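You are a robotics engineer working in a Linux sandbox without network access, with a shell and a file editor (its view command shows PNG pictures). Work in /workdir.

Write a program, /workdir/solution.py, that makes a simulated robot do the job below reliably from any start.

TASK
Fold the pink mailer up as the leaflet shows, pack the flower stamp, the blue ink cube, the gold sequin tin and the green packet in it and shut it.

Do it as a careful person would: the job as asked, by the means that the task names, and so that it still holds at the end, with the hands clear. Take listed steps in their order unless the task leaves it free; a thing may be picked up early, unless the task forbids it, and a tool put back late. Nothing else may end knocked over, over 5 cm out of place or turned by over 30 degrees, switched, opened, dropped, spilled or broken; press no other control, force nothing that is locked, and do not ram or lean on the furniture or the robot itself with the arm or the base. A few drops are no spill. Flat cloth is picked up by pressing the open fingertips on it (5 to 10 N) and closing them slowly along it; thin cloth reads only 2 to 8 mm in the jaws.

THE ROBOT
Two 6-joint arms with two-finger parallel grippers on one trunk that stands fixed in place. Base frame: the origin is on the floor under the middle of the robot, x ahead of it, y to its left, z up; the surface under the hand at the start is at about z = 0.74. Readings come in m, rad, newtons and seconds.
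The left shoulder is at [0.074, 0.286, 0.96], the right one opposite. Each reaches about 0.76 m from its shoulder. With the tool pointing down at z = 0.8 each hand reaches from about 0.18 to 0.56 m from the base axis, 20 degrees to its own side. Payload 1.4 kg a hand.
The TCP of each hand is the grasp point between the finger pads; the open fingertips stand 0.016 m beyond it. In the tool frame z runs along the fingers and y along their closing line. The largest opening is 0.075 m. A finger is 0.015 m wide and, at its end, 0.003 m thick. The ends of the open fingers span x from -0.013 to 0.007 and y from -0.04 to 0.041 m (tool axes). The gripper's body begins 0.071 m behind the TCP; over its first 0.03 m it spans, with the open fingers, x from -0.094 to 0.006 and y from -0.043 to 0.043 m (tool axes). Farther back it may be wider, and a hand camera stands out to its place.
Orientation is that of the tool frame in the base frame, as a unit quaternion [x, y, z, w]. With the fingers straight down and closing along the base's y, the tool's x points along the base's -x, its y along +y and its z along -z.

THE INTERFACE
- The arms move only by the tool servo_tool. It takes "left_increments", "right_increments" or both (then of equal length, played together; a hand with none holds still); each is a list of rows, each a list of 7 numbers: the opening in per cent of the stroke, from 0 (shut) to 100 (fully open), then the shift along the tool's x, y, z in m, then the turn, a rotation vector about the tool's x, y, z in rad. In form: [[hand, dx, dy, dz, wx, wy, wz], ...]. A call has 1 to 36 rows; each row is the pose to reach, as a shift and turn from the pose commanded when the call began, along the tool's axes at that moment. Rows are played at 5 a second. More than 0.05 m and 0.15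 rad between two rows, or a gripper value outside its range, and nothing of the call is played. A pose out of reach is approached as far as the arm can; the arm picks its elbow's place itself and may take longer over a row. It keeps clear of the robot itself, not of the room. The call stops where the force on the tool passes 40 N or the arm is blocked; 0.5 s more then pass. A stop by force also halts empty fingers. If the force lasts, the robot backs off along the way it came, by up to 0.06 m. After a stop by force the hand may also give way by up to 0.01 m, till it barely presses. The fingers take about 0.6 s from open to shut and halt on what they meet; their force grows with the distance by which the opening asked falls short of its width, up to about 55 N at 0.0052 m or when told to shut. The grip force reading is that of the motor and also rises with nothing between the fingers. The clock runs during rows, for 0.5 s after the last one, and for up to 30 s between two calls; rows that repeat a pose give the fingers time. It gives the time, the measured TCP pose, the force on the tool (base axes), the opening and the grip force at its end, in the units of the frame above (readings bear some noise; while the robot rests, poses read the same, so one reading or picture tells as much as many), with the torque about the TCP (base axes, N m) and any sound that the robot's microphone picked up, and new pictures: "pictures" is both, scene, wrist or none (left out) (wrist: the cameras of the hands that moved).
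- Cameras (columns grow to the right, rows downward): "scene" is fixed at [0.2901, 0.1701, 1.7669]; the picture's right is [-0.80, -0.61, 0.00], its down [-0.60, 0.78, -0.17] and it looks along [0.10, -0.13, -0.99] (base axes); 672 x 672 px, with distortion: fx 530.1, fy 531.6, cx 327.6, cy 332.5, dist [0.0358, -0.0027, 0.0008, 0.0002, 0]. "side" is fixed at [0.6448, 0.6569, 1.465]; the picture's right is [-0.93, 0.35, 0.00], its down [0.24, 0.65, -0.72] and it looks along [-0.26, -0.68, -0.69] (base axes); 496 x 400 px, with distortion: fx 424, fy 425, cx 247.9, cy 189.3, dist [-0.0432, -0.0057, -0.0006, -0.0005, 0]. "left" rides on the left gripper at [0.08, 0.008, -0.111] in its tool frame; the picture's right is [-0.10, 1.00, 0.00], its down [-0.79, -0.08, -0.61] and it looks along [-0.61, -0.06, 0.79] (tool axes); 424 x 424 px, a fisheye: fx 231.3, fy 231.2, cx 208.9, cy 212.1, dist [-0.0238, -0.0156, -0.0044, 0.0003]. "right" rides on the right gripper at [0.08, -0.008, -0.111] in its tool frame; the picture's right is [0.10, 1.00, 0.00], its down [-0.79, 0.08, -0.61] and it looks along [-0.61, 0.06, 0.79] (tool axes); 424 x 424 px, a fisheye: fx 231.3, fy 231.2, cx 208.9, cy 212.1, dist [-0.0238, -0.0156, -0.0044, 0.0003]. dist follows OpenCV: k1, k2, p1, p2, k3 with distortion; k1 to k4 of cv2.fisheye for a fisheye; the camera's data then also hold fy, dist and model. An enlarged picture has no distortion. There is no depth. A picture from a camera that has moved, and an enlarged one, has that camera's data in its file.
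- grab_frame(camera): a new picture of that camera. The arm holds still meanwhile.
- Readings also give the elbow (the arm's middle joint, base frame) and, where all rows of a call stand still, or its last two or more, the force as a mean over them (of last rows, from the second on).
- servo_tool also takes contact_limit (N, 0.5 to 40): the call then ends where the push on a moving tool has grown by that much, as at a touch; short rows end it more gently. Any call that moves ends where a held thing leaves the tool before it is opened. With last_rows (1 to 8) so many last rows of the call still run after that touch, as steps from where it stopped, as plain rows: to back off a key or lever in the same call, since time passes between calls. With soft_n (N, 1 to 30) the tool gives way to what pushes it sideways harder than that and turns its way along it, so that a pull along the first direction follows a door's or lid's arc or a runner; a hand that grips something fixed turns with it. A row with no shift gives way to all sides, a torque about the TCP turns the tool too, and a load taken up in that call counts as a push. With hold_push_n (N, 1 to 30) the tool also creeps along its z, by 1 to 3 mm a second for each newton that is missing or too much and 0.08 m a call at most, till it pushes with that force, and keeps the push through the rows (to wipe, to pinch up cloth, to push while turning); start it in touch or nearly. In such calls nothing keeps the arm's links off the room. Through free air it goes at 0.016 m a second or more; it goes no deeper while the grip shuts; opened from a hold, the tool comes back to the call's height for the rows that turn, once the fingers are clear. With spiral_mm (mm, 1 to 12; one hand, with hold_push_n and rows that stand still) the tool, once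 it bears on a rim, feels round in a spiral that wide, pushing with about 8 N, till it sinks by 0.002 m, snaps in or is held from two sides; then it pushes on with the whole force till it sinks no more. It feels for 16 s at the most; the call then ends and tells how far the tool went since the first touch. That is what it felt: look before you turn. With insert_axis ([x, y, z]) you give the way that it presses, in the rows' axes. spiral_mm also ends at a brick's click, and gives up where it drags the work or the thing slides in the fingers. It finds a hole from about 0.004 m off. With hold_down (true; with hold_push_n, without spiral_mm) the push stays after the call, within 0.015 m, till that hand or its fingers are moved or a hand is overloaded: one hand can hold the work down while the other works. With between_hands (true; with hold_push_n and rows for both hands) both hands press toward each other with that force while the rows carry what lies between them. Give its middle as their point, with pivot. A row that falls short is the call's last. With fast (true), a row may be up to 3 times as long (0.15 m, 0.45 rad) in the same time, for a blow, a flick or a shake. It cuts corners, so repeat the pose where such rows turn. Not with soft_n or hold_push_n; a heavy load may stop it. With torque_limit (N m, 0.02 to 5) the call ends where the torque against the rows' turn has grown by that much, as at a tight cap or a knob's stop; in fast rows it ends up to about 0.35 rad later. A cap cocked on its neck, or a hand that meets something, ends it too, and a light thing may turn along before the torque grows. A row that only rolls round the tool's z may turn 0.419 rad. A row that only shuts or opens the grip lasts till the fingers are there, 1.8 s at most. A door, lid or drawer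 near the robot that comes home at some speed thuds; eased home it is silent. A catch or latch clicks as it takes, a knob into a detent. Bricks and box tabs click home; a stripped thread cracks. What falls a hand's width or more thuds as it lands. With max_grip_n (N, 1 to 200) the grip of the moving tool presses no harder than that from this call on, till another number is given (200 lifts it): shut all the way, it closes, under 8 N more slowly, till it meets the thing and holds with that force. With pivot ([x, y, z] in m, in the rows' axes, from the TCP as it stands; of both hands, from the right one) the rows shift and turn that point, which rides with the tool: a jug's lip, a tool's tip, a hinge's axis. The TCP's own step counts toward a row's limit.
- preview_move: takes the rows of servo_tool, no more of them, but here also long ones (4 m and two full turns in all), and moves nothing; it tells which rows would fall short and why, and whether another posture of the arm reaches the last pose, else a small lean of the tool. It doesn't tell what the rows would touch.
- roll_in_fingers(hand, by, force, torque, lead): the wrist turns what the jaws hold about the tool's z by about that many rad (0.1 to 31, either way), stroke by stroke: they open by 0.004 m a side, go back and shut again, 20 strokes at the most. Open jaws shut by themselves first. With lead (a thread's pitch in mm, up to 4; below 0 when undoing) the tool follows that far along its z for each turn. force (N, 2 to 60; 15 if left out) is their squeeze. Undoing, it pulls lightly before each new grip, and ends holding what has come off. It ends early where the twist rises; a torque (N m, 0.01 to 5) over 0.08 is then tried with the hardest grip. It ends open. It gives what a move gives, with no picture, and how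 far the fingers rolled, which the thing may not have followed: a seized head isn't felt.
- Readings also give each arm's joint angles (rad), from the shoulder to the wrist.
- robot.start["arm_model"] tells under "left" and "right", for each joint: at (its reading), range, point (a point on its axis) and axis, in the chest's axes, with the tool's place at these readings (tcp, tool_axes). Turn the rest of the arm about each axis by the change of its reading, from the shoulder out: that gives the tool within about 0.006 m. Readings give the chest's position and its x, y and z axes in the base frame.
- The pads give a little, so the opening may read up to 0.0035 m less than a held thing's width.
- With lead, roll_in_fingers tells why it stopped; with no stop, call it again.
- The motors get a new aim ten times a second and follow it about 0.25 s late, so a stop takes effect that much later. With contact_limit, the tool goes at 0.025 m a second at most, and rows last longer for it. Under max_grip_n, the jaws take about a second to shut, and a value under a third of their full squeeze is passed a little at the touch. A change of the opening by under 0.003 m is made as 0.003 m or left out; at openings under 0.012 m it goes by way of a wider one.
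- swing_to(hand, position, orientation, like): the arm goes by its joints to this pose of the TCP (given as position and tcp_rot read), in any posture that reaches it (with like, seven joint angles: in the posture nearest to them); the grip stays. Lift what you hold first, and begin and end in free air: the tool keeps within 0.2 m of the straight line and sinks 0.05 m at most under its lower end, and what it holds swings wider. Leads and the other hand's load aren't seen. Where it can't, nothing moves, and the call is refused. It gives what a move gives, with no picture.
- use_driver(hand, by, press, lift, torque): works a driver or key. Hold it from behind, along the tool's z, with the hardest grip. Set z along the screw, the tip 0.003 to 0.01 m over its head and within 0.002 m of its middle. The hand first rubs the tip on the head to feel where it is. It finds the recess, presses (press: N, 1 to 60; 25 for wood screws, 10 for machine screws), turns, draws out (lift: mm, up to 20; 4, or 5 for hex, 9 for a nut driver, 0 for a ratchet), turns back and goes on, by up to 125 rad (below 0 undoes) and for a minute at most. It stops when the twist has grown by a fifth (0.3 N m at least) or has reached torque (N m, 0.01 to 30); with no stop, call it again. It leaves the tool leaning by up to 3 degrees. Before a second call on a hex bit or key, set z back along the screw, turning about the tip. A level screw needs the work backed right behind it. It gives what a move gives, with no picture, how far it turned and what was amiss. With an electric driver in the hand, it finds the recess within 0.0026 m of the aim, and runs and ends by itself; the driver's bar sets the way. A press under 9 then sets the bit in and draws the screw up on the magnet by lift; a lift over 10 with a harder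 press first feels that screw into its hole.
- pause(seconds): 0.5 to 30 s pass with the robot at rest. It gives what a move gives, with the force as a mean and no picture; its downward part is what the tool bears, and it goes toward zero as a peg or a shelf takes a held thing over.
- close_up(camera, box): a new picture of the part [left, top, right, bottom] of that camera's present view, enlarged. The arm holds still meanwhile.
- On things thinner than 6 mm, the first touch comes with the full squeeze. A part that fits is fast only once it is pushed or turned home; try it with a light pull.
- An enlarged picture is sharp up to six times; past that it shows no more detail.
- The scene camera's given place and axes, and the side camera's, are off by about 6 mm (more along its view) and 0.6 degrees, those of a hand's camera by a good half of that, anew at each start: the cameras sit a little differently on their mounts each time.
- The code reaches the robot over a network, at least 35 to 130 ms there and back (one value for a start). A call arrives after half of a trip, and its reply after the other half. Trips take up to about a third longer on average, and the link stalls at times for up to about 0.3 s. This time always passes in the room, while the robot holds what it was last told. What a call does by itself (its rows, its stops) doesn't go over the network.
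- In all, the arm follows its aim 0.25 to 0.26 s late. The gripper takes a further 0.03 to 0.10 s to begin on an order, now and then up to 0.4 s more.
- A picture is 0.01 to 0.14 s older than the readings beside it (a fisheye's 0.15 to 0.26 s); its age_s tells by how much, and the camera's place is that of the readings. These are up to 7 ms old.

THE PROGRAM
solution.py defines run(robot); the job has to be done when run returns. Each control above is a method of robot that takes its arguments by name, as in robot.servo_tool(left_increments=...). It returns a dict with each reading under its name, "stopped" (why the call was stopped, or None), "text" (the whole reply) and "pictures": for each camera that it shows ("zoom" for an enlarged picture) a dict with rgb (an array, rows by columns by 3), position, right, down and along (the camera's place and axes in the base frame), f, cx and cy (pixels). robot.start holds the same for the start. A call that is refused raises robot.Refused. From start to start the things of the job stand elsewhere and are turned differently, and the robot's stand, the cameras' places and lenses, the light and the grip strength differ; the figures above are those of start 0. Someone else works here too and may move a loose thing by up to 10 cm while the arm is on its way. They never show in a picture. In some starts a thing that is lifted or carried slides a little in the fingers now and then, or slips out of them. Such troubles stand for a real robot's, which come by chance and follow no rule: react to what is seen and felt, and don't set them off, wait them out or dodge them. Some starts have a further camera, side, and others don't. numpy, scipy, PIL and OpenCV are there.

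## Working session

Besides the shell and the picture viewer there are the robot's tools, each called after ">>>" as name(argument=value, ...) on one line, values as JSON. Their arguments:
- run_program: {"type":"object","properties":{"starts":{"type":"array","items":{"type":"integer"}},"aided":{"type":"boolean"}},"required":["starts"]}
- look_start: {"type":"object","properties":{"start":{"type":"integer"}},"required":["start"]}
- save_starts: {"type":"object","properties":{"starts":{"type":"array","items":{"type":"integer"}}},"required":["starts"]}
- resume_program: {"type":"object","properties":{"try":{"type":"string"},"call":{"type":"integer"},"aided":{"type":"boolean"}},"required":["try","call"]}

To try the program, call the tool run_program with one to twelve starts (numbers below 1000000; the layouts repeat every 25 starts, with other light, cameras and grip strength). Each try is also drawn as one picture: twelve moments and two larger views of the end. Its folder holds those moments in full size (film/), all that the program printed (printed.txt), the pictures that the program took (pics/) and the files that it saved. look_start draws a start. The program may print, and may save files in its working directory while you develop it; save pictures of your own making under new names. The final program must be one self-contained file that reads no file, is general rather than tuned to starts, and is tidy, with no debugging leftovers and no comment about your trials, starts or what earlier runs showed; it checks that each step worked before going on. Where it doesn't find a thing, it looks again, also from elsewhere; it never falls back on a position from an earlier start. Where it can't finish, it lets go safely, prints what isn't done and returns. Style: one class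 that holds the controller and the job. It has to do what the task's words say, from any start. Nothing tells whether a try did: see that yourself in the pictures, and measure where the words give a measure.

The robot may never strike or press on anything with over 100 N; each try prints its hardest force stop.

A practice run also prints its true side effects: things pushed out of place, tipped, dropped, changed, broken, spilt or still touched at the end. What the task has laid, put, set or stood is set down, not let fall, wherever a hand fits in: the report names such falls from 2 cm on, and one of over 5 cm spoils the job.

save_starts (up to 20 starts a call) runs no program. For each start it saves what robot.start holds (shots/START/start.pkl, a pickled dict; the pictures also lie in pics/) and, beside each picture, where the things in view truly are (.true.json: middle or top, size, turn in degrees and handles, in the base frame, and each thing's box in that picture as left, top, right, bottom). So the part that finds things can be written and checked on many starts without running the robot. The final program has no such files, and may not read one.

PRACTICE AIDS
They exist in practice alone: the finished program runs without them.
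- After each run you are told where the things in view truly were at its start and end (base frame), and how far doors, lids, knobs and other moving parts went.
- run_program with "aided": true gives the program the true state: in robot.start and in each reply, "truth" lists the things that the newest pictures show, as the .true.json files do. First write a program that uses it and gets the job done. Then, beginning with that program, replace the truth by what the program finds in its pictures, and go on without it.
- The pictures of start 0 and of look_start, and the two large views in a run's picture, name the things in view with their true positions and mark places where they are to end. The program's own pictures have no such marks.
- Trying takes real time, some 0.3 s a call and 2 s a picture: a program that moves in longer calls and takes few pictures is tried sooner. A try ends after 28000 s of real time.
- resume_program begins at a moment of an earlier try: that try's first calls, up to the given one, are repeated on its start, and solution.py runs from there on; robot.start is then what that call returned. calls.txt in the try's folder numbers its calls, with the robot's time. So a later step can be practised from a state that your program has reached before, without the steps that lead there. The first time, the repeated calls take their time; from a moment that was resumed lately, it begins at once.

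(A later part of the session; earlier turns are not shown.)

```bash
cd /workdir && sed -n 355,378p src/a_base.py; sed -n 1,70p src/a_goods.py; cat src/c_vision.py
```

```text
        rim, outward, face = flap.rim @ turn.T + shift, flap.outward @ turn.T, 1.5 * turn[:, 2]
        middle, normals = image_normals(view, rim, np.cross(turn[:, 2], outward))
        normals *= np.where(((project(view, rim + outward) - middle) * normals).sum(1) < 0, -1, 1)[:, None]
        rim = rim + np.where(((project(view, rim + face) - middle) * normals).sum(1) < 0, -1, 1)[:, None] * face
        parts.append((rim, project(view, rim), normals, np.full(len(rim), name)))
    rim, pixels, normals, names = map(np.concatenate, zip(*parts))
    rays = rim - view["place"]
    beside = sample(silhouette(view, poses).astype(np.float32), pixels[:, None] + vec(1.8, 2.8)[:, None] * normals[:, None])
    keep = (rays @ view["axes"][:, 2] > 0.45 * np.linalg.norm(rays, axis=1)) & (beside.max(1) < 0.5)
    return rim[keep], pixels[keep], normals[keep], names[keep]


def pink_edges(view, pixels, normals, reach):
    """How far along each normal the pink ends, and whether it was seen to end against no hand."""
    offsets = np.arange(-reach - 2, reach + 2.01, 0.5)
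    grid = pixels[:, None] + offsets[:, None] * normals[:, None]
    pink, light = sample(view["pink"], grid), sample(view["light"], grid)
    drop = np.nan_to_num(pink[:, :-4] - pink[:, 4:])
    drop[light[:, 4:] < 0.4 * light[:, :-4]] = 0
    offsets = offsets[2:-2]
    best = np.clip((drop * np.exp(-0.5 * (offsets / reach / 1.5) ** 2)).argmax(1), 1, len(offsets) - 2)
    before, peak, after = (drop[np.arange(len(best)), best + k] for k in (-1, 0, 1))
    fraction = np.clip(0.5 * (before - after) / np.minimum(before - 2 * peak + after, -1e-9), -1, 1)
    return offsets[best] + 0.5 * fraction, peak > 0.05


# --------------------------------------------------------------- the goods

# Colours are log(red / green), log(blue / green) and half the log of the lightness.
BLUE, LETTERS, GREEN, GOLD = (-0.24, 0.48, -0.13), (-0.1, 0.25, 0.05), (-0.3, -0.65, -0.18), (0.25, -0.65, -0.08)
WOOD, FLOWER, LABEL = (0.19, -0.33, 0.12), (0.28, -0.36, -0.5), (0.09, -0.17, 0.16)
RUBBER, BLACK = (0.55, -0.25, -0.22), (0.0, -0.1, -0.6)
SUPPORTS = {9.0: (0.19, -0.33, -0.03), 0.0: (-0.03, -0.14, -0.15), 3.0: (0.39, -0.03, -0.08)}
SHADE = (0.06, -0.08, -0.35)


def oblong(length, width):
    return vec((1, 1, 0), (-1, 1, 0), (-1, -1, 0), (1, -1, 0)) * (length / 2, width / 2, 0)


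def disc(width):
    return np.array([Rz(angle) @ X * width / 2 for angle in range(0, 360, 15)])


def posed(height, blocks, *marks, fallen=True):
    """One way a good can lie: its height, and the shapes and colours of its blocks and print from above."""
    outline = np.vstack([shape for shape, _ in blocks])
    return SimpleNamespace(height=height, blocks=blocks, marks=marks, fallen=fallen, outline=outline,
                           size=np.ptp(outline, axis=0)[:2], round=len(blocks[0][0]) > 4)


def good(row, column, body, colour, sole, *marks, height=17.0):
    """A thing to pack: its slot in the box, its looks when upright, and when it has fallen on its face or an edge."""
    upright, (thick, under) = posed(height, [(body, colour)], *marks, fallen=False), sole
    on_edge = [posed(tall, [(oblong(long, height - thick) + Y * thick / 2, colour),
                            (oblong(long, thick) - Y * (height - thick) / 2, under)])
               for long, tall in set(itertools.permutations(upright.size))]
    return SimpleNamespace(row=row, column=column, pitch=40 if row > 0 else 15, upright=upright,
                           shapes=[upright, posed(height, [(body, colour)], (body, under)), *on_edge])


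GOODS = {
    "flower stamp": good(1, 1, oblong(50, 36), WOOD, (3, RUBBER), (disc(21), FLOWER), (disc(6), WOOD)),
    "blue ink cube": good(1, -1, oblong(36, 36), BLUE, (7, BLACK), (disc(22), LETTERS)),
    "gold sequin tin": good(-1, 1, disc(46), GOLD, (3, GOLD), (disc(35), LABEL)),
    "green packet": good(-1, -1, oblong(54, 36), GREEN, (3, GREEN), (oblong(46, 28), LABEL)),
}


def tints(colour):
    red, green, blue = np.log(colour + 8).transpose(2, 0, 1)
    return np.dstack([red - green, blue - green, (red + green + blue) / 6])


def likeness(shape, yaw, support, foot, pitch):
    """How a good looks on the level of its top, where its foot appears shifted."""
    half = int((np.hypot(*shape.size) / 2 + 1) / pitch)
    image = np.full((6 * half + 3, 6 * half + 3, 3), SUPPORTS[support], np.float32)
    blocks, marks = ([(outline @ Rz(yaw).T, colour) for outline, colour in parts] for parts in (shape.blocks, shape.marks))
    blocks.sort(key=lambda block: block[0].mean(0) @ foot)
    sides = [(np.vstack([outline, outline + foot]), np.add(colour, SHADE)) for outline, colour in blocks]
    for outline, colour in sides + blocks + marks:
        pixels = outline[:, 1::-1] * 3 / pitch + 3 * half + 1
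        fill(image, cv2.convexHull(pixels.astype(np.float32))[:, 0], tuple(colour))
    return cv2.GaussianBlur(cv2.resize(image, None, fx=1 / 3, fy=1 / 3, interpolation=cv2.INTER_AREA), (0, 0), 2.4 / pitch)


def match_good(view, shape, support, middle, reach, pitch, yaws):
    """The place around middle where a good fits a view best, with the share of its looks that is seen there."""
    xs, ys = (middle[i] + np.arange(-reach - 36, reach + 37, pitch) for i in range(2))
    above = cv2.GaussianBlur(from_above(view, view["tints"], xs, ys, TABLE + support + shape.height), (0, 0), 1.2 / pitch)
    foot = (view["place"] - middle) * (1, 1, 0) * shape.height / (view["place"][2] - TABLE - support)
    models = [likeness(shape, yaw, support, foot, pitch) for yaw in yaws]
    half = len(models[0]) // 2

    # -------------------------------------------------------------- seeing

    def box_pose(self, state=None):
        box = (self.state if state is None else state)[BOX_STATE:]
        return box[:3].copy(), rotation([box[3], box[4], 0]) @ rotation(box[5] * Z)

    def box_place(self):
        """The mailer's x, y and heading."""
        box = self.state[BOX_STATE:]
        return vec(box[0], box[1], wrapped(np.degrees(box[5])))

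    def angle(self, name):
        return np.degrees(self.state[HINGE_STATE[name]])

    def panel_poses(self, state):
        origin, axes = self.box_pose(state)
        angles = {name: np.degrees(state[i]) for name, i in HINGE_STATE.items()}
        poses = {name: panel_pose(name, **angles) for name in PANELS}
        return {name: (axes @ turn, axes @ shift + origin) for name, (turn, shift) in poses.items()}

    def assume(self, index, value, spread):
        self.covariance[index, :] = self.covariance[:, index] = 0
        self.state[index], self.covariance[index, index] = value, spread ** 2

    def assume_place(self, place, spread=15.0):
        self.assume(BOX_STATE, place[0], spread)
        self.assume(BOX_STATE + 1, place[1], spread)
        self.assume(BOX_STATE + 5, np.radians(place[2]), spread / 150)

    def assume_angles(self, angles, spread=4.0):
        for name, angle in angles.items():
            self.assume(HINGE_STATE[name], np.radians(angle), np.radians(spread))

    def picture(self, camera, box=None):
        """A new picture, with its pinkness and with what the arm read once it had come to rest."""
        if self.swaying:
            self.wait(0.8)
        if box is None:
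            shot = self.call("grab_frame", camera=camera)["pictures"][camera]
        else:
            shot = self.call("close_up", camera=camera, box=[int(edge) for edge in box])["pictures"]["zoom"]
        colour = cv2.GaussianBlur(shot["rgb"].astype(np.float32), (0, 0), 0.7)
        light = colour.sum(2)
        picture = dict(shot, camera=camera, colour=colour, light=light,
                       pink=(light - 3 * colour[..., 1]) / (light + 40),
                       told=(1000 * np.asarray(shot["position"]), np.c_[shot["right"], shot["down"], shot["along"]]))
        if camera in HANDS:
            joints, (tcp, turn) = self.read_joints(camera), self.read_pose(camera)
            place, axes = picture["told"]
            picture.update(joints=joints, torques=weight_torques(self.chains[camera], joints),
                           mount=((place - tcp) @ turn, turn.T @ axes))
        return picture

    def camera_pose(self, picture, state):
        camera = picture["camera"]
        if camera not in HANDS:
            place, axes = picture["told"]
            return place + state[SCENE_STATE:SCENE_STATE + 3], rotation(state[SCENE_STATE + 3:SCENE_STATE + 6]) @ axes
        tcp, turn = self.tool_pose(camera, picture["joints"], state, picture["torques"])
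        place, axes = picture["mount"]
        arm = state[ARM_STATE[camera]:]
        return tcp + turn @ (place + arm[15:18]), turn @ rotation(arm[18:21]) @ axes

    def view(self, picture, state=None, play=np.zeros(6)):
        place, axes = self.camera_pose(picture, self.state if state is None else state)
        return dict(picture, place=place + play[:3], axes=rotation(play[3:]) @ axes)

    def fit_fingers(self, hand):
        """Finds how a hand's camera sits from the outline of its own fingertips."""
        picture = self.picture(hand, (120, 140, 300, 320))
        points, along, finger = finger_edges(self.gap(hand))
        light = cv2.GaussianBlur(picture["light"], (0, 0), 0.7)
        mount = slice(ARM_STATE[hand] + 15, ARM_STATE[hand] + 21)
        state, prior = self.state.copy(), np.linalg.inv(self.covariance)

        def seated(error):
            return dict(picture, place=picture["mount"][0] + error[:3], axes=rotation(error[3:]) @ picture["mount"][1])

        for reach in (30, 30, 20, 12, 8, 5, 4, 4):
            pixels, normals = image_normals(seated(state[mount]), points, along)
            normals *= -finger[:, None]
            offsets = np.arange(-reach - 2, reach + 2.01, 0.25)
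            profile = sample(light, pixels[:, None] + offsets[:, None] * normals[:, None])
            rise = np.nan_to_num(profile[:, 8:] - profile[:, :-8])
            jacobian = np.zeros((len(points), STATE_SIZE))
            jacobian[:, mount] = np.transpose([((project(seated(state[mount] + nudge), points) - pixels) * normals).sum(1)
                                               for nudge in 1e-5 * np.eye(6)]) / 1e-5
            step, information = robust_step(jacobian, offsets[4:-4][rise.argmax(1)], 0.5 * (rise.max(1) > 25),
                                            max(0.7, reach / 4), prior, state - self.state)
            state += step
        self.state, self.covariance = state, np.linalg.inv(information)

    def edge_terms(self, picture, state, first, poses, reach):
        """The misses of the mailer's outline in a picture and how they change with the state."""
        view = self.view(picture, state, state[first:first + 6])
        rim, pixels, normals, names = silhouette_edges(view, poses)
        if len(rim) < 3:
            return np.zeros((0, len(state))), np.zeros(0)
        misses, seen = pink_edges(view, pixels, normals, reach)
        rim, pixels, normals, names = rim[seen], pixels[seen], normals[seen], names[seen]
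        slope = np.transpose([((project(view, rim + 0.1 * axis) - pixels) * normals).sum(1) for axis in (X, Y, Z)]) / 0.1
        by_camera = -np.c_[slope, np.cross(rim - view["place"], slope)]
        jacobian = np.zeros((len(rim), len(state)))
        jacobian[:, first:first + 6] = by_camera
        place, axes = self.camera_pose(picture, state)
        own = ARM_STATE.get(picture["camera"], SCENE_STATE)
        for i in range(own, own + (21 if picture["camera"] in HANDS else 6)):
            nudged = state.copy()
            nudged[i] += 1e-5
            new_place, new_axes = self.camera_pose(picture, nudged)
            twist = new_axes @ np.linalg.inv(axes)
            jacobian[:, i] = by_camera @ np.r_[new_place - place, twist[2, 1], twist[0, 2], twist[1, 0]] / 1e-5
        jacobian[:, BOX_STATE:BOX_STATE + 6] = np.c_[slope, np.cross(rim - self.box_pose(state)[0], slope)]
        for hinge, i in HINGE_STATE.items():
            moves = np.isin(names, [name for name in PANELS if hangs_on(name, hinge)])
            turn, shift = poses[hinge]
            levers = rim[moves] - turn @ PANELS[hinge].hinge - shift
            jacobian[moves, i] = np.cross(levers, slope[moves]) @ turn @ PANELS[hinge].axis
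        return jacobian, misses[seen]

    def fit(self, pictures, reaches):
        """Fits arms, cameras and mailer to its outline; gives the new estimate and the share of edges that agree."""
        start = np.r_[self.state, np.zeros(6 * len(pictures))]
        play = np.concatenate([np.repeat((0.6, 0.002) if picture["camera"] in HANDS else (0.2, 0.0003), 3)
                               for picture in pictures])
        prior = np.diag(np.r_[np.zeros(STATE_SIZE), play ** -2])
        prior[:STATE_SIZE, :STATE_SIZE] = np.linalg.inv(self.covariance)
        state = start.copy()
        for reach in reaches:
            poses = self.panel_poses(state)
            jacobian, misses = map(np.concatenate, zip(*(
                self.edge_terms(picture, state, STATE_SIZE + 6 * k, poses, reach) for k, picture in enumerate(pictures))))
            step, information = robust_step(jacobian, misses, 0.3, max(0.6, reach / 4), prior, state - start)
            state += step
        covariance = np.linalg.inv(information)[:STATE_SIZE, :STATE_SIZE]
        return state[:STATE_SIZE], covariance, (abs(misses) < 1.2).sum() / (len(misses) + 20)

    def agreement(self, views, state):
        """How much pink, less how much table, the mailer would cover in the views."""
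        poses = self.panel_poses(state)
        return sum(float(view["evidence"][silhouette(view, poses) > 0].sum()) for view in views)

    def evidence(self, picture):
        pink = picture["pink"]
        return dict(self.view(picture), evidence=np.clip(pink / 0.04 - 1, 0, 1) - np.clip(-pink / 0.03 - 0.3, 0, 1))

    def search_hinges(self, pictures, loose, place):
        """The angles of loose hinges that agree best with the pictures if the mailer is at a place, and how well."""
        views, trial, angles = [self.evidence(picture) for picture in pictures], self.state.copy(), {}
        trial[[BOX_STATE, BOX_STATE + 1, BOX_STATE + 5]] = *place[:2], np.radians(place[2])
        for name in (name for name in loose if name not in self.locked):
            scores = {}
            for angle in sweep(*loose[name], 4):
                trial[HINGE_STATE[name]] = np.radians(angle)
                scores[angle] = self.agreement(views, trial) - 0.3 * abs(angle - self.angle(name))
            angles[name] = max(scores, key=scores.get)
            trial[HINGE_STATE[name]] = np.radians(angles[name])
        return SimpleNamespace(angles=angles, score=self.agreement(views, trial))

    def search_box(self, picture, headings):
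        """Finds the mailer, in its present shape, anywhere on the table in a scene picture."""
        view, pitch = self.evidence(picture), 4.0
        xs, ys = np.arange(-200, 1100, pitch), np.arange(-700, 900, pitch)
        evidence = from_above(view, view["evidence"], xs, ys, TABLE)
        around, trial, best = np.arange(-320, 321, pitch), self.state.copy(), (0.0, None)
        x, y = trial[BOX_STATE:BOX_STATE + 2]
        for heading in headings:
            trial[BOX_STATE + 5] = np.radians(heading)
            mask = silhouette(view, self.panel_poses(trial)).astype(np.float32)
            shape = from_above(view, mask, x + around, y + around, TABLE)
            scores = cv2.matchTemplate(evidence, shape, cv2.TM_CCORR)
            i, j = np.unravel_index(scores.argmax(), scores.shape)
            if scores[i, j] > max(best[0], 0.25 * shape.sum()):
                best = scores[i, j], (xs[i] - around[0], ys[j] - around[0], heading)
        if best[1] is None:
            raise RuntimeError("the mailer is not seen")
        return vec(*best[1])

    def follow_box(self, pictures, spread, **loose):
        """Loosens the mailer's place by spread, or takes a new one if it has been moved."""
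        place = self.box_place()
        found = self.search_box(pictures[0], place[2] + sweep(-28, 28, 4))
        if (np.linalg.norm((found - place) * (1, 1, 2)) > 15
                and self.search_hinges(pictures, loose, found).score > self.search_hinges(pictures, loose, place).score):
            self.assume_place(found)
        else:
            for i, more in ((BOX_STATE, spread), (BOX_STATE + 1, spread), (BOX_STATE + 5, spread / 150)):
                self.covariance[i, i] += more ** 2

    def look(self, **loose):
        """Measures the mailer's place and its hinges; loose ones are sought between two angles."""
        pictures = [self.picture(camera) for camera in ("scene",) + HANDS]
        self.follow_box(pictures, 8.0, **loose)
        self.assume_angles({name: self.angle(name) for name in HINGES if abs(self.angle(name)) > 3}, 3.0)
        self.assume_angles(dict.fromkeys(self.locked, 90), 0.5)
        for reaches in ((20, 14, 10, 6), (8, 6, 4, 3, 3)):
            self.assume_angles(self.search_hinges(pictures, loose, self.box_place()).angles)
            state, covariance, share = self.fit(pictures, reaches)
            self.state[BOX_STATE:] = state[BOX_STATE:]
        if share < 0.5:
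            raise RuntimeError("the mailer does not look as expected")
        self.state, self.covariance = state, covariance

    def map_room(self, picture):
        """For each spot of the table, the distance to the nearest thing other than the blank."""
        view = self.view(picture)
        red, green = picture["colour"][..., 0], picture["colour"][..., 1]
        warmth = (red - green) / (red + green + 25)
        blank = silhouette(view, self.panel_poses(self.state))
        margin, ring = (cv2.dilate(blank, np.ones((size, size), np.uint8)) for size in (9, 41))
        table = np.percentile(warmth[ring > margin], 25)
        taken = ((warmth > table + 0.06) & (margin == 0)).astype(np.uint8)
        for hand in HANDS:
            tcp, _, points, _ = forward(self.chains[hand], self.read_joints(hand))
            for a, b, radius in zip(points[1:5], [*points[2:5], tcp], (70, 60, 70, 115)):
                ends = np.round(project(view, [a, b])).astype(int).tolist()
                cv2.line(taken, *ends, 0, int(2 * radius * view["f"] / np.linalg.norm(a - view["place"])))
        taken = from_above(view, taken, np.arange(0, 1000, 4.0), np.arange(-500, 700, 4.0), TABLE)
        for operation, size in ((cv2.MORPH_OPEN, 4), (cv2.MORPH_CLOSE, 13)):
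            taken = cv2.morphologyEx(taken, operation, np.ones((size, size), np.uint8))
        self.room = 4 * cv2.distanceTransform(1 - taken, cv2.DIST_L2, 5) - 4 * cv2.distanceTransform(taken, cv2.DIST_L2, 5)

    def clearance(self, place, points):
        origin, axes = table_pose(*place)
        x, y, _ = (points @ axes.T + origin).T
        return sample(self.room, np.c_[(y + 500) / 4, x / 4][None], 0.0).min()
```

```bash
cd /workdir && sed -n 1,290p src/d_fold.py
```

```text
    # ------------------------------------------------------- common actions

    def rest(self, *hands):
        """Takes hands to the mailer's sides, from where their cameras see it."""
        x, y, _ = self.box_place()
        pose = table_pose(np.clip(x, 380, 430), np.clip(y, 60, 200), 5)
        for hand in hands:
            self.use(hand, TIP)
        self.travel({hand: [self.in_base(hand, at((-10, 200, 130), Rz(-90) @ Ry(-30), FULL_GAP, NONE), pose)]
                     for hand in hands}, step=40, swing=8, grip=200)
        for hand in hands:
            self.regain_command(hand)

    def release(self, hand, back=50.0):
        """Opens a hand a little and draws it back along its fingers."""
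        gap = min(FULL_GAP, max(self.gap(hand) + 6, 32.0))
        self.travel({hand: [at(push=NONE), at(gap=gap)]}, dwell=2, grip=200)
        self.withdraw(hand, back)

    def withdraw(self, hand, back):
        tip, turn = self.aim(hand)
        self.travel({hand: [at(push=NONE), at(tip - back * turn[:, 2])]})

    def let_go(self):
        """Clears both hands, the one that holds the mailer down last."""
        for hand in sorted(HANDS, key=lambda hand: -self.pushes[hand][2]):
            for action in (self.release, self.rise, self.rest):
                try:
                    action(hand)
                except RuntimeError as trouble:
                    print(f"While letting go: {trouble}.")

    def rise(self, hand, height=115.0):
        tip = self.aim(hand)[0]
        self.travel({hand: [at(push=NONE), at(tip + Z * max(0.0, TABLE + height - tip[2]))]})

    def pinch(self, hand, way, grip, least=0.8, most=6.0):
        """Shuts a hand at the end of a way and checks what it holds."""
        self.go(hand, *way, at(gap=0), dwell=4, grip=grip)
        self.check_grip(hand, least, most)

    def tighten(self, hand, grip):
        """Grips card harder; where the squeeze does not rise, the fingers take hold anew."""
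        self.go(hand, at(gap=0), dwell=2, grip=grip)
        if self.reading[f"{hand}_grasp_force"] < 0.6 * grip:
            self.go(hand, at(gap=6), dwell=2)
            self.pinch(hand, [], grip)

    def check_grip(self, hand, least=0.8, most=6.0):
        if not least < self.gap(hand) < most:
            raise RuntimeError(f"the {hand} hand does not hold the card")

    def check_way(self, hand, most=17.0):
        if np.linalg.norm(self.spot(hand)[0] - self.aim(hand)[0]) > most:
            raise RuntimeError(f"the {hand} hand is held up")

    def bear_on(self, hand, place, turn, gap, force):
        """Stands a hand's fingertips on the mailer and leans on it."""
        self.use(hand, HEEL)
        self.go(hand, at(place + 30 * Z, turn, gap), at(place + 8 * Z))
        self.lean(hand, place, force)

    def lean(self, hand, place, force, way=-Z):
        push = 0.35 * force
        self.go(hand, at(place), at(push=push * way), step=5)
        for _ in range(4):
            lacking = force - self.borne(hand)
            if lacking < 0.17 * force:
                return
            push += min(8.0, 0.55 * lacking)
            self.go(hand, at(push=push * way))

    def slide(self, hands, place, drag=0.0):
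        """Moves the mailer along the table with hands that hold it or bear on it."""
        start, (origin, axes) = self.box_place(), self.box_pose()
        change = np.r_[place[:2] - start[:2], wrapped(place[2] - start[2])]
        ways = {}
        for hand in hands:
            tip, turn = self.aim(hand)
            poses = [table_pose(*(start + t * change)) for t in sweep(0, 1, 0.125)[1:]]
            way = [(shift + spin @ axes.T @ (tip - origin), spin @ axes.T @ turn) for shift, spin in poses]
            course = way[-1][0] - tip
            push = self.pushes[hand] + drag * course / (np.linalg.norm(course) + 2)
            ways[hand] = [at(*pose, push=push) for pose in way]
        self.travel(ways, step=12, swing=3, dwell=2)
        self.assume_place(place)

    def off_place(self, name):
        return np.linalg.norm((self.box_place() - self.places[name]) * (1.5, 1, 3))

    def best_place(self, wanted, options, footprint, start=None):
        """The option nearest the wanted place where a footprint, also on its way from start, is clear."""
        def cost(place):
            way = [place] if start is None else [start + t * (place - start) for t in (0.4, 0.7, 1.0)]
            rooms = [self.clearance(stop, footprint) for stop in way]
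            overlap = sum(max(0.0, -room) for room in rooms)
            return np.linalg.norm((place - wanted) * (1.5, 1, 2)) + 12 * max(0.0, 15 - min(rooms)) + 6 * overlap

        return min(map(np.array, options), key=cost)

    # --------------------------------------------------------- first steps

    def survey(self):
        """Finds the blank, learns how arms and cameras truly sit, and chooses where to work."""
        self.travel({hand: [ASIDE[hand]] for hand in HANDS}, step=45, swing=8)
        for hand in HANDS:
            self.regain_command(hand)
        self.state, self.covariance = first_estimate()
        scene = self.picture("scene")
        self.assume_place(vec(400, 100, 0))
        self.assume_place(self.search_box(scene, sweep(-180, 176, 4)), 30)
        self.state, self.covariance, _ = self.fit([scene], (10, 6, 4, 3, 3))
        self.map_room(scene)
        x, y, _ = self.box_place()
        middle = vec(np.clip(x + 30, 370, 450), np.clip(y, 60, 160), TABLE + 110)
        for number, (lean, pitch, roll) in enumerate([(10, 10, 0), (10, 35, 60), (30, 20, -60), (-10, 30, 0)]):
            ways = {}
            for hand, mirror in MIRROR.items():
                tip = middle + mirror @ (170 * Y)
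                facing = Rz(bearing(tip - self.chains[hand].points[0]))
                ways[hand] = [at(tip, facing @ mirror @ Rx(-lean) @ Ry(-pitch) @ Rz(-roll) @ mirror @ DOWN)]
            self.travel(ways, step=40, swing=8, dwell=1)
            if number == 0:
                for hand in HANDS:
                    self.fit_fingers(hand)
            pictures = [self.picture(camera) for camera in ("scene",) + HANDS]
            self.follow_box(pictures[:1], 1.0)
            self.state, self.covariance, share = self.fit(pictures, (30, 30, 20, 14, 10, 6, 4, 3, 3))
            if share < 0.5:
                raise RuntimeError("the blank does not look as expected")
        self.choose_places()

    def choose_places(self):
        """Places to lay the blank, to fold its walls and to pack it, clear of the other things."""
        def rims(*names):
            return np.vstack([PANELS[name].rim for name in PANELS if name.endswith(names)])

        def patch(xs, ys):
            return np.array([(x, y, 0) for x in sweep(*xs, 15) for y in sweep(*ys, 15)])

        def in_reach(place):
            origin, axes = table_pose(*place)
            return np.linalg.norm((origin + axes @ vec(150, -50, 0) - self.chains["right"].points[0])[:2]) < 650

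        sides, ys = rims("back_ear", "inner"), sweep(110, 190, 10)
        folding = np.vstack([sides, patch((-30, 20), (-262, 262)), patch((60, 185), (-140, 140))])
        fold = self.best_place(vec(410, 120, 7), itertools.product(sweep(400, 410, 5), ys, (7, 10)), folding)
        flat = np.vstack([sides, rims("tuck", "wing"), patch((150, 260), (140, 200))])
        options = filter(in_reach, itertools.product(sweep(325, 375, 10), ys, sweep(4, 20, 4)))
        self.places = {
            "fold": fold,
            "flat": self.best_place(vec(365, fold[1], 8), options, flat, self.box_place()),
            "pack": self.best_place(vec(405, 60, 8), [(405, y, 8) for y in sweep(60, 90, 10)], patch((-65, 65), (-105, 105)))}

    def lay_out(self):
        """Slides the flat blank to its place under two fingertips."""
        place = self.places["flat"]
        for _ in range(4):
            now = self.box_place()
            if self.off_place("flat") < 24:
                return
            spot = min((vec(0, 150, 3), vec(90, 125, 3), vec(190, 105, 3)),
                       key=lambda spot: abs((now[0] + place[0]) / 2 + spot[0] - 440))
            turns = {}
            for hand in HANDS:
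                self.use(hand, TIP)
                ends = [self.in_base(hand, at(spot), table_pose(*end))[0] for end in (now, place)]
                far = max(np.linalg.norm((end - self.chains[hand].points[0])[:2]) for end in ends)
                facing = Rz(bearing(sum(ends) / 2 - self.chains[hand].points[0]) - (now[2] + place[2]) / 2)
                turns[hand] = Rx(-8) @ MIRROR[hand] @ facing @ MIRROR[hand] @ Ry(-np.interp(far, (400, 650), (0, 44)))
            self.together({hand: [at(spot + 60 * Z, turns[hand], 0)] for hand in HANDS}, step=40, swing=8, dwell=1)
            self.look()
            if np.linalg.norm(self.box_place() - now) > 12:
                continue
            self.together({hand: [at(spot + 9 * Z)] for hand in HANDS})
            self.together({hand: [at(spot), at(push=-7 * Z)] for hand in HANDS}, step=5, dwell=1)
            self.slide(HANDS, place, 3.5)
            self.together({hand: [at(push=NONE), at(spot + 90 * Z, gap=FULL_GAP)] for hand in HANDS}, dwell=1)
            self.look()
        raise RuntimeError("the blank does not stay under the fingers")

    # ---------------------------------------------------- front and back wall

    def raise_wing(self, force):
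        """Pushes the left wing up by its edge, while the right hand bears on the lid."""
        hinge, length, gap = WING_HINGE + 192 * X, 53.1, 41.0
        edge = hinge + length * Y
        self.use("left", pad_corner(Rx(-9) @ Ry(-12), Y, gap))
        turn = self.posture("left", (edge, hinge + 60 * Z), (Rx(-9) @ Ry(-pitch) for pitch in sweep(12, 40, 4)))
        self.go("left", at(edge + vec(0, 25, 45), turn, gap), dwell=1)
        self.look()
        self.go("left", at(edge + vec(0, 5, 8)))
        self.go("left", at(edge + vec(0, 4, -2.5)), step=5, dwell=1)
        bearing_down = self.pushes["right"][2] * Z
        self.together({"left": [at(edge + vec(0, 4 - 4 * t, -2.5), push=-t * (force * Y + 6 * Z)) for t in (0.25, 0.5, 0.75, 1)],
                       "right": [at(push=bearing_down - 0.4 * t * force * Y) for t in (0.25, 0.5, 0.75, 1)]}, dwell=1)
        self.go("left", *(at(arc(hinge, Y, a, length, 1.5) + 3 * Z, push=-arc(NONE, Y, a, force) - max(0, 6 - 0.6 * a) * Z)
                          for a in sweep(5, 60, 5)), step=4)
        clear = arc(hinge, Y, 45, length + 12)
        self.together({"left": [at(clear, push=NONE), at(clear + vec(5, 40, 0))], "right": [at(push=bearing_down)]},
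                      step=15, dwell=1)
        self.look(left_wing=(0, 48))

    def wing_grip(self, back=0.0, lid=0.0, wing=None, lift=0.0, push=None, gap=None, away=0.0):
        """The waypoint that holds the left wing; lift tips the blank up about its front wall."""
        high = np.interp(lift, (32, 70), (0, 1))
        wing = np.interp(back, (10, 90), (40, 2)) - 18 * high if wing is None else wing
        turn, shift = panel_pose("left_wing", back=back, lid=lid, left_wing=wing)
        tip = FRONT_HINGE + Ry(-lift) @ (turn @ (WING_HINGE + vec(204, 43, 0)) + shift - FRONT_HINGE)
        turn = Ry(-lift) @ turn @ Rx(-90) @ Ry(np.interp(back, (5, 90), (-12, 52)) + 35 * high)
        return at(tip + away * turn[:, 2], turn, gap, push)

    def take_flat_wing(self):
        """Gets a handle on the flat blank."""
        self.lay_out()
        place = vec(150, 50, 3)
        facing = bearing(self.local("right", self.chains["right"].points[0]) - place) + 180
        self.use("right", HEEL)
        self.bear_on("right", place, self.posture("right", (place, place + 40 * Z), (
            Rz(facing) @ Ry(-pitch) for pitch in sweep(8, 48, 4))), FULL_GAP, 24)
        for force in (9, 11, 13):
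            if self.angle("left_wing") < 13:
                self.raise_wing(force)
        if self.angle("left_wing") < 13:
            raise RuntimeError("the wing does not come up")
        turn, gap = self.wing_grip()[1], np.interp(self.angle("left_wing"), (13, 48), (30, 66))
        self.use("left", pad_corner(turn, Y, gap))
        self.go("left", at((196, 160, 45), turn, gap), at((196, 152, 5)))
        self.go("left", at((196, 120, 5)), step=10)
        self.use("left", PAD)
        self.go("left", self.wing_grip(gap=9), step=8)
        self.pinch("left", [], 14)
        self.assume_angles({"left_wing": 38})

    def take_raised_wing(self):
        angles = [self.angle(name) for name in ("back", "lid", "left_wing")]
        self.use("left", PAD)
        self.go("left", self.wing_grip(*angles, gap=50, away=75), self.wing_grip(*angles))
        self.pinch("left", [], 14)

    def crease_front(self):
        """Tips the blank up over its front wall, which then stands off the table."""
        self.rise("right", 60)
        self.bear_on("right", vec(-95, 15, 3), Rx(-25) @ Rz(-90), 37, 24)
        self.go("left", *(self.wing_grip(min(5, a / 6), lift=a) for a in sweep(6, 70, 7)), step=20)
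        self.go("left", *(self.wing_grip(5, lift=a) for a in (60, 50, 40, 32)), step=30)
        self.rise("right", 55)
        self.use("right", HEEL)
        self.together({"left": [self.wing_grip(5, lift=a) for a in (20, 10, 0)],
                       "right": [at((-85, 30, 75)), at((-50, 60, 90)), at((-5, 75, 90), Rz(-90) @ Ry(-42), 40)]}, step=20, dwell=1)
        self.check_grip("left")
        self.look(front=(0, 48))
        if self.angle("front") < 18:
            raise RuntimeError("the front wall does not stay off the table")

    def raise_back(self):
        """Bends the back wall half up and takes the blank to the folding place."""
        self.bear_on("right", vec(-5, 42, 3), Rz(-90) @ Ry(-42), 8, 24)
        self.go("left", *(self.wing_grip(b, push=Ry(-b) @ Z * b / 70) for b in sweep(self.angle("back") + 10, 90, 10)), step=20)
        self.go("left", *(self.wing_grip(b, push=NONE) for b in sweep(80, 48, 11)), step=20)
        self.assume_angles({"back": 47, "lid": 0, "left_wing": 26})
        self.check_grip("left")
        self.go("right", at(push=-2 * Z))
        self.slide(HANDS, self.places["fold"])
        self.rise("right", 60)

    def back_by_grip(self):
        """The back wall's angle, told by where the left hand holds the lid while it leans back."""
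        x, _, z = self.local("left", self.spot("left")[0]) - BACK_HINGE
        wall, lid, span = 63.2, 79.3, np.hypot(x, z)
        return bearing((x, z)) + np.degrees(np.arccos(min(1.0, (wall ** 2 + span ** 2 - lid ** 2) / (2 * wall * span))))

    def fold_back(self):
        """Folds the back wall far over by the left wing, so that it springs back to upright."""
        if self.angle("back") < 14:
            self.take_flat_wing()
        else:
            self.take_raised_wing()
        if self.angle("front") < 18:
            self.crease_front()
        if self.angle("back") < 40 or self.off_place("fold") > 40:
            self.raise_back()
        self.use("right", HEEL)
        self.go("right", at((0, 205, 70), Rz(-90) @ Ry(-30), FULL_GAP), dwell=1)
        self.look(back=(30, 90))
        self.bear_on("right", vec(0, 212, 3), Rz(-90) @ Ry(-30), FULL_GAP, 27)
        self.go("left", *(self.wing_grip(b, push=Ry(-b) @ Z * b / 70) for b in sweep(self.angle("back"), 130, 10)), step=20)
        self.tighten("left", 45)
        self.go("left", *(self.wing_grip(*angles, push=-8 * Z) for angles in [(136, -12), (141, -26), (144, -38)]), step=8)
```

```bash
cd /workdir && sed -n 291,537p src/d_fold.py
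```

```text
        for back in sweep(147, 175, 4):
            self.go("left", self.wing_grip(back, 100 - back, push=-10 * Z), dwell=1)
            if self.back_by_grip() > 154.5 or self.borne("left") > 27:
                break
        self.wait(7)
        self.check_grip("left")
        way = [(135, -35, 2), (118, -8, -10), (100, 12, -20), (90, 22, -28), (90, 22, -28), (85, 10, -12), (82, 0, 0)]
        self.go("left", *(self.wing_grip(*angles, push=NONE) for angles in way), step=20)
        self.release("left")
        self.rise("right")
        self.rest(*HANDS)
        self.assume_angles({"back": 88, "lid": -19, "left_wing": 3, "left_back_ear": -32, "right_back_ear": -32}, 8)
        self.look(back=(60, 100), lid=(-36, 8))
        if self.angle("back") < 86.5:
            raise RuntimeError("the back wall does not stand")

    def fold_front(self):
        """Pushes the front wall far over, so that it springs back to upright."""
        hinge, turn, gap = FRONT_HINGE + 48 * Y, Rx(-33) @ Ry(-18) @ Rz(-90), 30.0

        def behind(angle, force):
            return at(arc(hinge, -X, angle, np.interp(angle, (20, 70), (56, 54)), 1.5) + 3 * Z,
                      push=Ry(angle) @ Z * force * np.interp(angle, (20, 60, 135), (0, 2, 3.5)))

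        self.use("right", HEEL)
        self.together({"left": [at((-60, 150, 140), turn, gap)], "right": [at((10, 100, 110), Rz(-90) @ Ry(-42), 8)]})
        self.bear_on("right", vec(16, 42, 3), Rz(-90) @ Ry(-42), 8, 24)
        self.use("left", pad_corner(turn, -X, gap))
        start = self.angle("front")
        under = arc(hinge, -X, start, 62.8, 1.5) + vec(3, 0, -12)
        self.go("left", at(under + vec(-22, 0, 30)), at(under - 16 * X))
        self.go("left", at(under), step=6)
        self.go("left", *(behind(a, 1) for a in sweep(start - 5, 142, 9)), step=10, dwell=1)
        for far in sweep(147, 171, 4):
            self.go("left", behind(far, 1), dwell=1)
            x, _, z = self.local("left", self.spot("left")[0]) - hinge
            if bearing((-x, z)) > 155 or self.borne("left") > 25:
                break
        self.wait(7)
        self.go("left", *(behind(a, 0) for a in sweep(far, 70, 14)), at(arc(hinge, -X, 60, 80, 14) + 10 * Z), step=15)
        self.rise("right")
        self.go("left", at((-60, 190, 130)))
        self.rest(*HANDS)
        self.assume_angles({"front": 88, "left_front_ear": -38, "right_front_ear": -38}, 8)
        self.look(front=(40, 100))
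        if self.angle("front") < 80:
            raise RuntimeError("the front wall does not stand")

    # --------------------------------------------------- ears and side walls

    def hold_front(self, hand):
        """Takes the mailer by its front wall; gives the grip's place and turn."""
        def on_wall(angle, y=55.0, z=32.0):
            return vec(-61.5 - z / np.tan(np.radians(angle)), y, z)

        wall, turn = self.angle("front"), Rz(-90) @ Ry(-35)
        self.use(hand, TIP)
        self.go(hand, at(on_wall(80, 80, 105), turn, 40), at(on_wall(wall - 4, 65, 70)), at(on_wall(wall)))
        self.pinch(hand, [at(gap=20), at(on_wall(90), gap=8)], 30)
        self.go(hand, at(push=-4 * Z), dwell=1)
        self.assume_angles({"front": 90})
        return on_wall(90), turn

    def hold_side(self, hand):
        """Takes the mailer by a finished side wall; gives the grip's place and turn."""
        place, turn = vec(-8, 94.8, 30), Ry(-24)
        self.use(hand, TIP)
        self.go(hand, at(place + 70 * Z, turn, 32), at(place))
        self.pinch(hand, [at(gap=14)], 30, 5, 13)
        self.go(hand, at(push=-4 * Z), dwell=1)
        return place, turn

    def fold_ear(self, hand, wall):
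        """Pushes an ear in and far round with the shut fingers, so that it springs back to square."""
        name, is_back = f"left_{wall}_ear", wall == "back"
        end, stands, far = (1 if is_back else -1), self.angle(wall), (148 if is_back else 146)

        def behind(angle, force=0.0, offset=NONE):
            leans = stands - is_back * np.interp(angle, (90, 150), (0, 12))
            turn, shift = panel_pose(name, **{wall: leans, name: angle})
            tip = turn @ vec(end * 91.5, 138.8, -4.5 if is_back else -2.5) + shift
            tool = (Rx(-np.interp(angle, (60, 100, 135), (50, 25, 8)))
                    @ Ry(-np.interp(angle, (0, 60, 100, 135), (15, 45, 45, 39))) if is_back else Rz(-90) @ Ry(-33))
            return at(np.maximum(tip, (-np.inf, -np.inf, 24)) + offset, tool, 0, force * turn[:, 2])

        way_in = [(18, 70, 75), (18, 40, 10), (14, 0, 0)] if is_back else [(-18, 30, 75), (-18, 10, 10), (-14, 0, 0)]
        self.use(hand, TIP)
        self.go(hand, *(behind(-45, 0, offset) for offset in way_in))
        self.go(hand, *(behind(a, 1) for a in sweep(-45, 90, 15)), *(behind(a, 1.3) for a in sweep(102, far, 12)), step=15, dwell=1)
        self.wait(5)
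        self.go(hand, *(behind(a) for a in sweep(far, 70, 16)[1:]), behind(70, 0, (0, 15, 10)), behind(70, 0, (0, 25, 75)))
        self.assume_angles({f"{hand}_{wall}_ear": 88})

    def fold_ears(self, hand):
        holder, ears = OTHER[hand], {wall: f"{hand}_{wall}_ear" for wall in ("front", "back")}
        self.hold_front(holder)
        if self.off_place("fold") > 30:
            self.slide([holder], self.places["fold"])
        self.look()
        for wall, ear in ears.items():
            if self.angle(ear) < 55:
                self.fold_ear(hand, wall)
        self.rest(hand)
        self.release(holder, 70)
        self.rest(holder)
        self.look(back=(56, 100), **{ear: (-48, 100) for ear in ears.values()})
        if min(map(self.angle, ears.values())) < 55:
            raise RuntimeError(f"the {hand} ears are not in")

    def right_back(self, hand):
        """Pushes the back wall upright where the ears have pulled it back, passing under the wing and over the goods."""
        def behind(angle, out=0.0, force=0.0):
            return at(arc(BACK_HINGE + (83 + out) * Y, X, angle, np.interp(angle, (45, 70, 90), (62, 45, 40)), 3),
                      Rx(-70) @ Ry(-12), 0, -force * X)

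        self.use(hand, HEEL)
        self.go(hand, behind(45, 85))
        self.go(hand, behind(45), step=15)
        self.go(hand, *(behind(a, force=2) for a in sweep(55, 96, 11)), step=10, dwell=1)
        self.go(hand, behind(65), behind(65, 85))
        self.assume_angles({"back": 88})

    def side_waypoint(self, y, z, lean, gap=0.0, pitch=24.0):
        """A waypoint at a side wall, for the pad of the finger nearer the mailer's middle."""
        turn = Rx(-lean) @ Ry(-pitch)
        return at(vec(-8, y, z) + turn @ Y * gap / 2, turn, gap)

    def roll_side(self, hand, grip):
        """Tips the mailer to get a finger under a side flap, raises it and rolls its end inward."""
        def tipped(angle, force=0.0):
            return at(98.2 * Y + Rx(-angle) @ (grip[0] - 98.2 * Y), Rx(-angle) @ grip[1], push=-force * Z)

        def raising(angle):
            _, y, z = arc(SIDE_HINGE, Y, angle, 116 - angle / 45, angle / 22.5)
            return self.side_waypoint(y, z, 42, 0, np.interp(angle, (0, 60), (10, 24)))

        def rolling(angle):
            crest = vec(0, 98.2, 64.6) + Rx(min(90, 0.65 * angle)) @ Z * 6.8
            _, y, z = arc(crest, Y, 90 + angle, 44, np.interp(angle, (0, 90, 180), (4, 2.5, 1.5)))
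            lean = np.interp(angle, (0, 70, 110, 160), (42, 20, 15, 0))
            outside = (np.interp(angle, (95, 130, 170), (114, 102, 99.7)) - y) / np.cos(np.radians(lean))
            return self.side_waypoint(y, z, lean, np.interp(angle, (10, 70), (0, 70)) if angle < 95 else outside)

        def scooping(angle, lean, away=0.0):
            """For the open hand, whose outer finger lifts a flap that has been rolled before and has sprung back."""
            _, y, z = arc(SIDE_HINGE, Y, angle, 52, 2) + Rx(-lean) @ vec(0, -FULL_GAP, away)
            return self.side_waypoint(y, z, lean, FULL_GAP, 15)

        holder, under = OTHER[hand], max(10.0, self.angle(f"{hand}_outer") - 14)
        self.use(hand, TIP)
        if self.angle(f"{hand}_top") + self.angle(f"{hand}_inner") < 50:
            self.go(hand, *(self.side_waypoint(250, z, 42, 0, 10) for z in (90, 12)))
            self.go(holder, tipped(7), swing=3.5)
            self.go(hand, self.side_waypoint(214, 9, 42, 0, 10), step=10)
            self.go(holder, tipped(0), tipped(0, 5), swing=2.3)
            self.go(hand, *map(raising, sweep(13, 90, 9)), *map(rolling, sweep(15, 62, 8)), step=10)
        else:
            self.go(hand, scooping(under, 36, 90), scooping(under, 36))
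            self.go(hand, *(scooping(a, 48) for a in sweep(under + 6, 84, 9)), step=10)
        self.go(hand, *map(rolling, sweep(70, 150, 8)), step=8)
        self.assume_angles({f"{hand}_outer": 40, f"{hand}_top": 50, f"{hand}_inner": 58}, 10)

    def squeeze_side(self, hand):
        """Shuts the fingers on a rolled side wall while they rub upward, which lifts its tabs over the base."""
        for _ in range(3):
            self.go(hand, self.side_waypoint(80.8, 22, 0, 30), step=8, dwell=1, grip=200)
            self.go(hand, *(self.side_waypoint(*pad, 0, gap) for pad, gap in
                            [((82.8, 27), 25), ((84.8, 32), 20), ((86.8, 36), 16), ((89.8, 39), 10), ((93.8, 40), 0)]),
                    dwell=3)
            if self.gap(hand) < 12:
                break
            self.go(hand, self.side_waypoint(78.8, 40, 0, 32), dwell=1, grip=200)
        self.check_grip(hand, 5, 12)

    def draw_down(self, hand, clicks):
        """Draws a squeezed side wall down into its slots, with a light grip."""
        def height():
            return self.local(hand, self.spot(hand)[0])[2]

        start = height()
        self.go(hand, self.side_waypoint(93.8, start, 0), dwell=3, grip=14)
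        for z in sweep(start - 3, start - 24, 3):
            if self.clicks >= clicks + 2 or self.borne(hand) > 24:
                break
            self.go(hand, self.side_waypoint(93.8, z, 0), dwell=1)
        self.go(hand, self.side_waypoint(93.8, height(), 0), dwell=1)

    def lock_side(self, hand):
        """Brings a rolled side wall's tabs home and lets go of it; gives the wall's y as it was felt."""
        clicks = self.clicks
        for _ in range(3):
            self.squeeze_side(hand)
            self.draw_down(hand, clicks)
            wall = self.local(hand, self.spot(hand)[0])[1]
            self.go(hand, self.side_waypoint(wall - 15, 20, 0, 30), dwell=2, grip=200)
            if self.clicks > clicks:
                self.locked |= {"front", "back", *(name for name in HINGES if hand in name and "wing" not in name)}
                self.go(hand, self.side_waypoint(wall - 15, 100, 0, 30))
                self.regain_command(hand)
                return wall
        raise RuntimeError(f"the {hand} wall's tabs did not click")

    def press_top(self, hand, wall):
        """Presses a side wall's top down level, with the fingertips' edge across it. The front wall must be held."""
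        place = vec(-4, wall - 3, 0)
        self.use(hand, TIP)
        turn = self.posture(hand, (place + 55 * Z, place + 100 * Z), (Ry(-pitch) @ Rz(-90) for pitch in sweep(4, 44, 4)))
        self.go(hand, at(place + 100 * Z, turn, 0), at(place + 76 * Z))
        for z in sweep(68, 44, 3):
            self.go(hand, at(place + z * Z), dwell=1)
            if self.borne(hand) > 22:
                break
        self.go(hand, at(place + 100 * Z))

    def fold_side(self, hand):
        holder, wall = OTHER[hand], 95.0
        by_side = f"{holder}_inner" in self.locked
        if f"{hand}_inner" in self.locked:
            self.hold_front(holder)
        else:
            grip = self.hold_side(holder) if by_side else self.hold_front(holder)
            self.look(back=(56, 100))
            if self.angle("back") < 84:
                self.right_back(hand)
            self.roll_side(hand, grip)
            wall = self.lock_side(hand)
            if by_side:
                self.release(holder, 70)
                self.hold_front(holder)
        self.press_top(hand, wall)
        self.rest(hand)
        self.release(holder, 70)
        self.rest(holder)
        self.look()

    def bring_near(self):
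        """Slides the box to where the right hand reaches all of it."""
        for _ in range(3):
            self.rest(*HANDS)
            self.look(lid=(-40, 8))
            if self.off_place("pack") < 25:
                return
            self.hold_side("right")
            self.go("right", at(push=NONE))
            self.slide(["right"], self.places["pack"])
            self.release("right", 70)
        raise RuntimeError("the box does not follow the hand")
```

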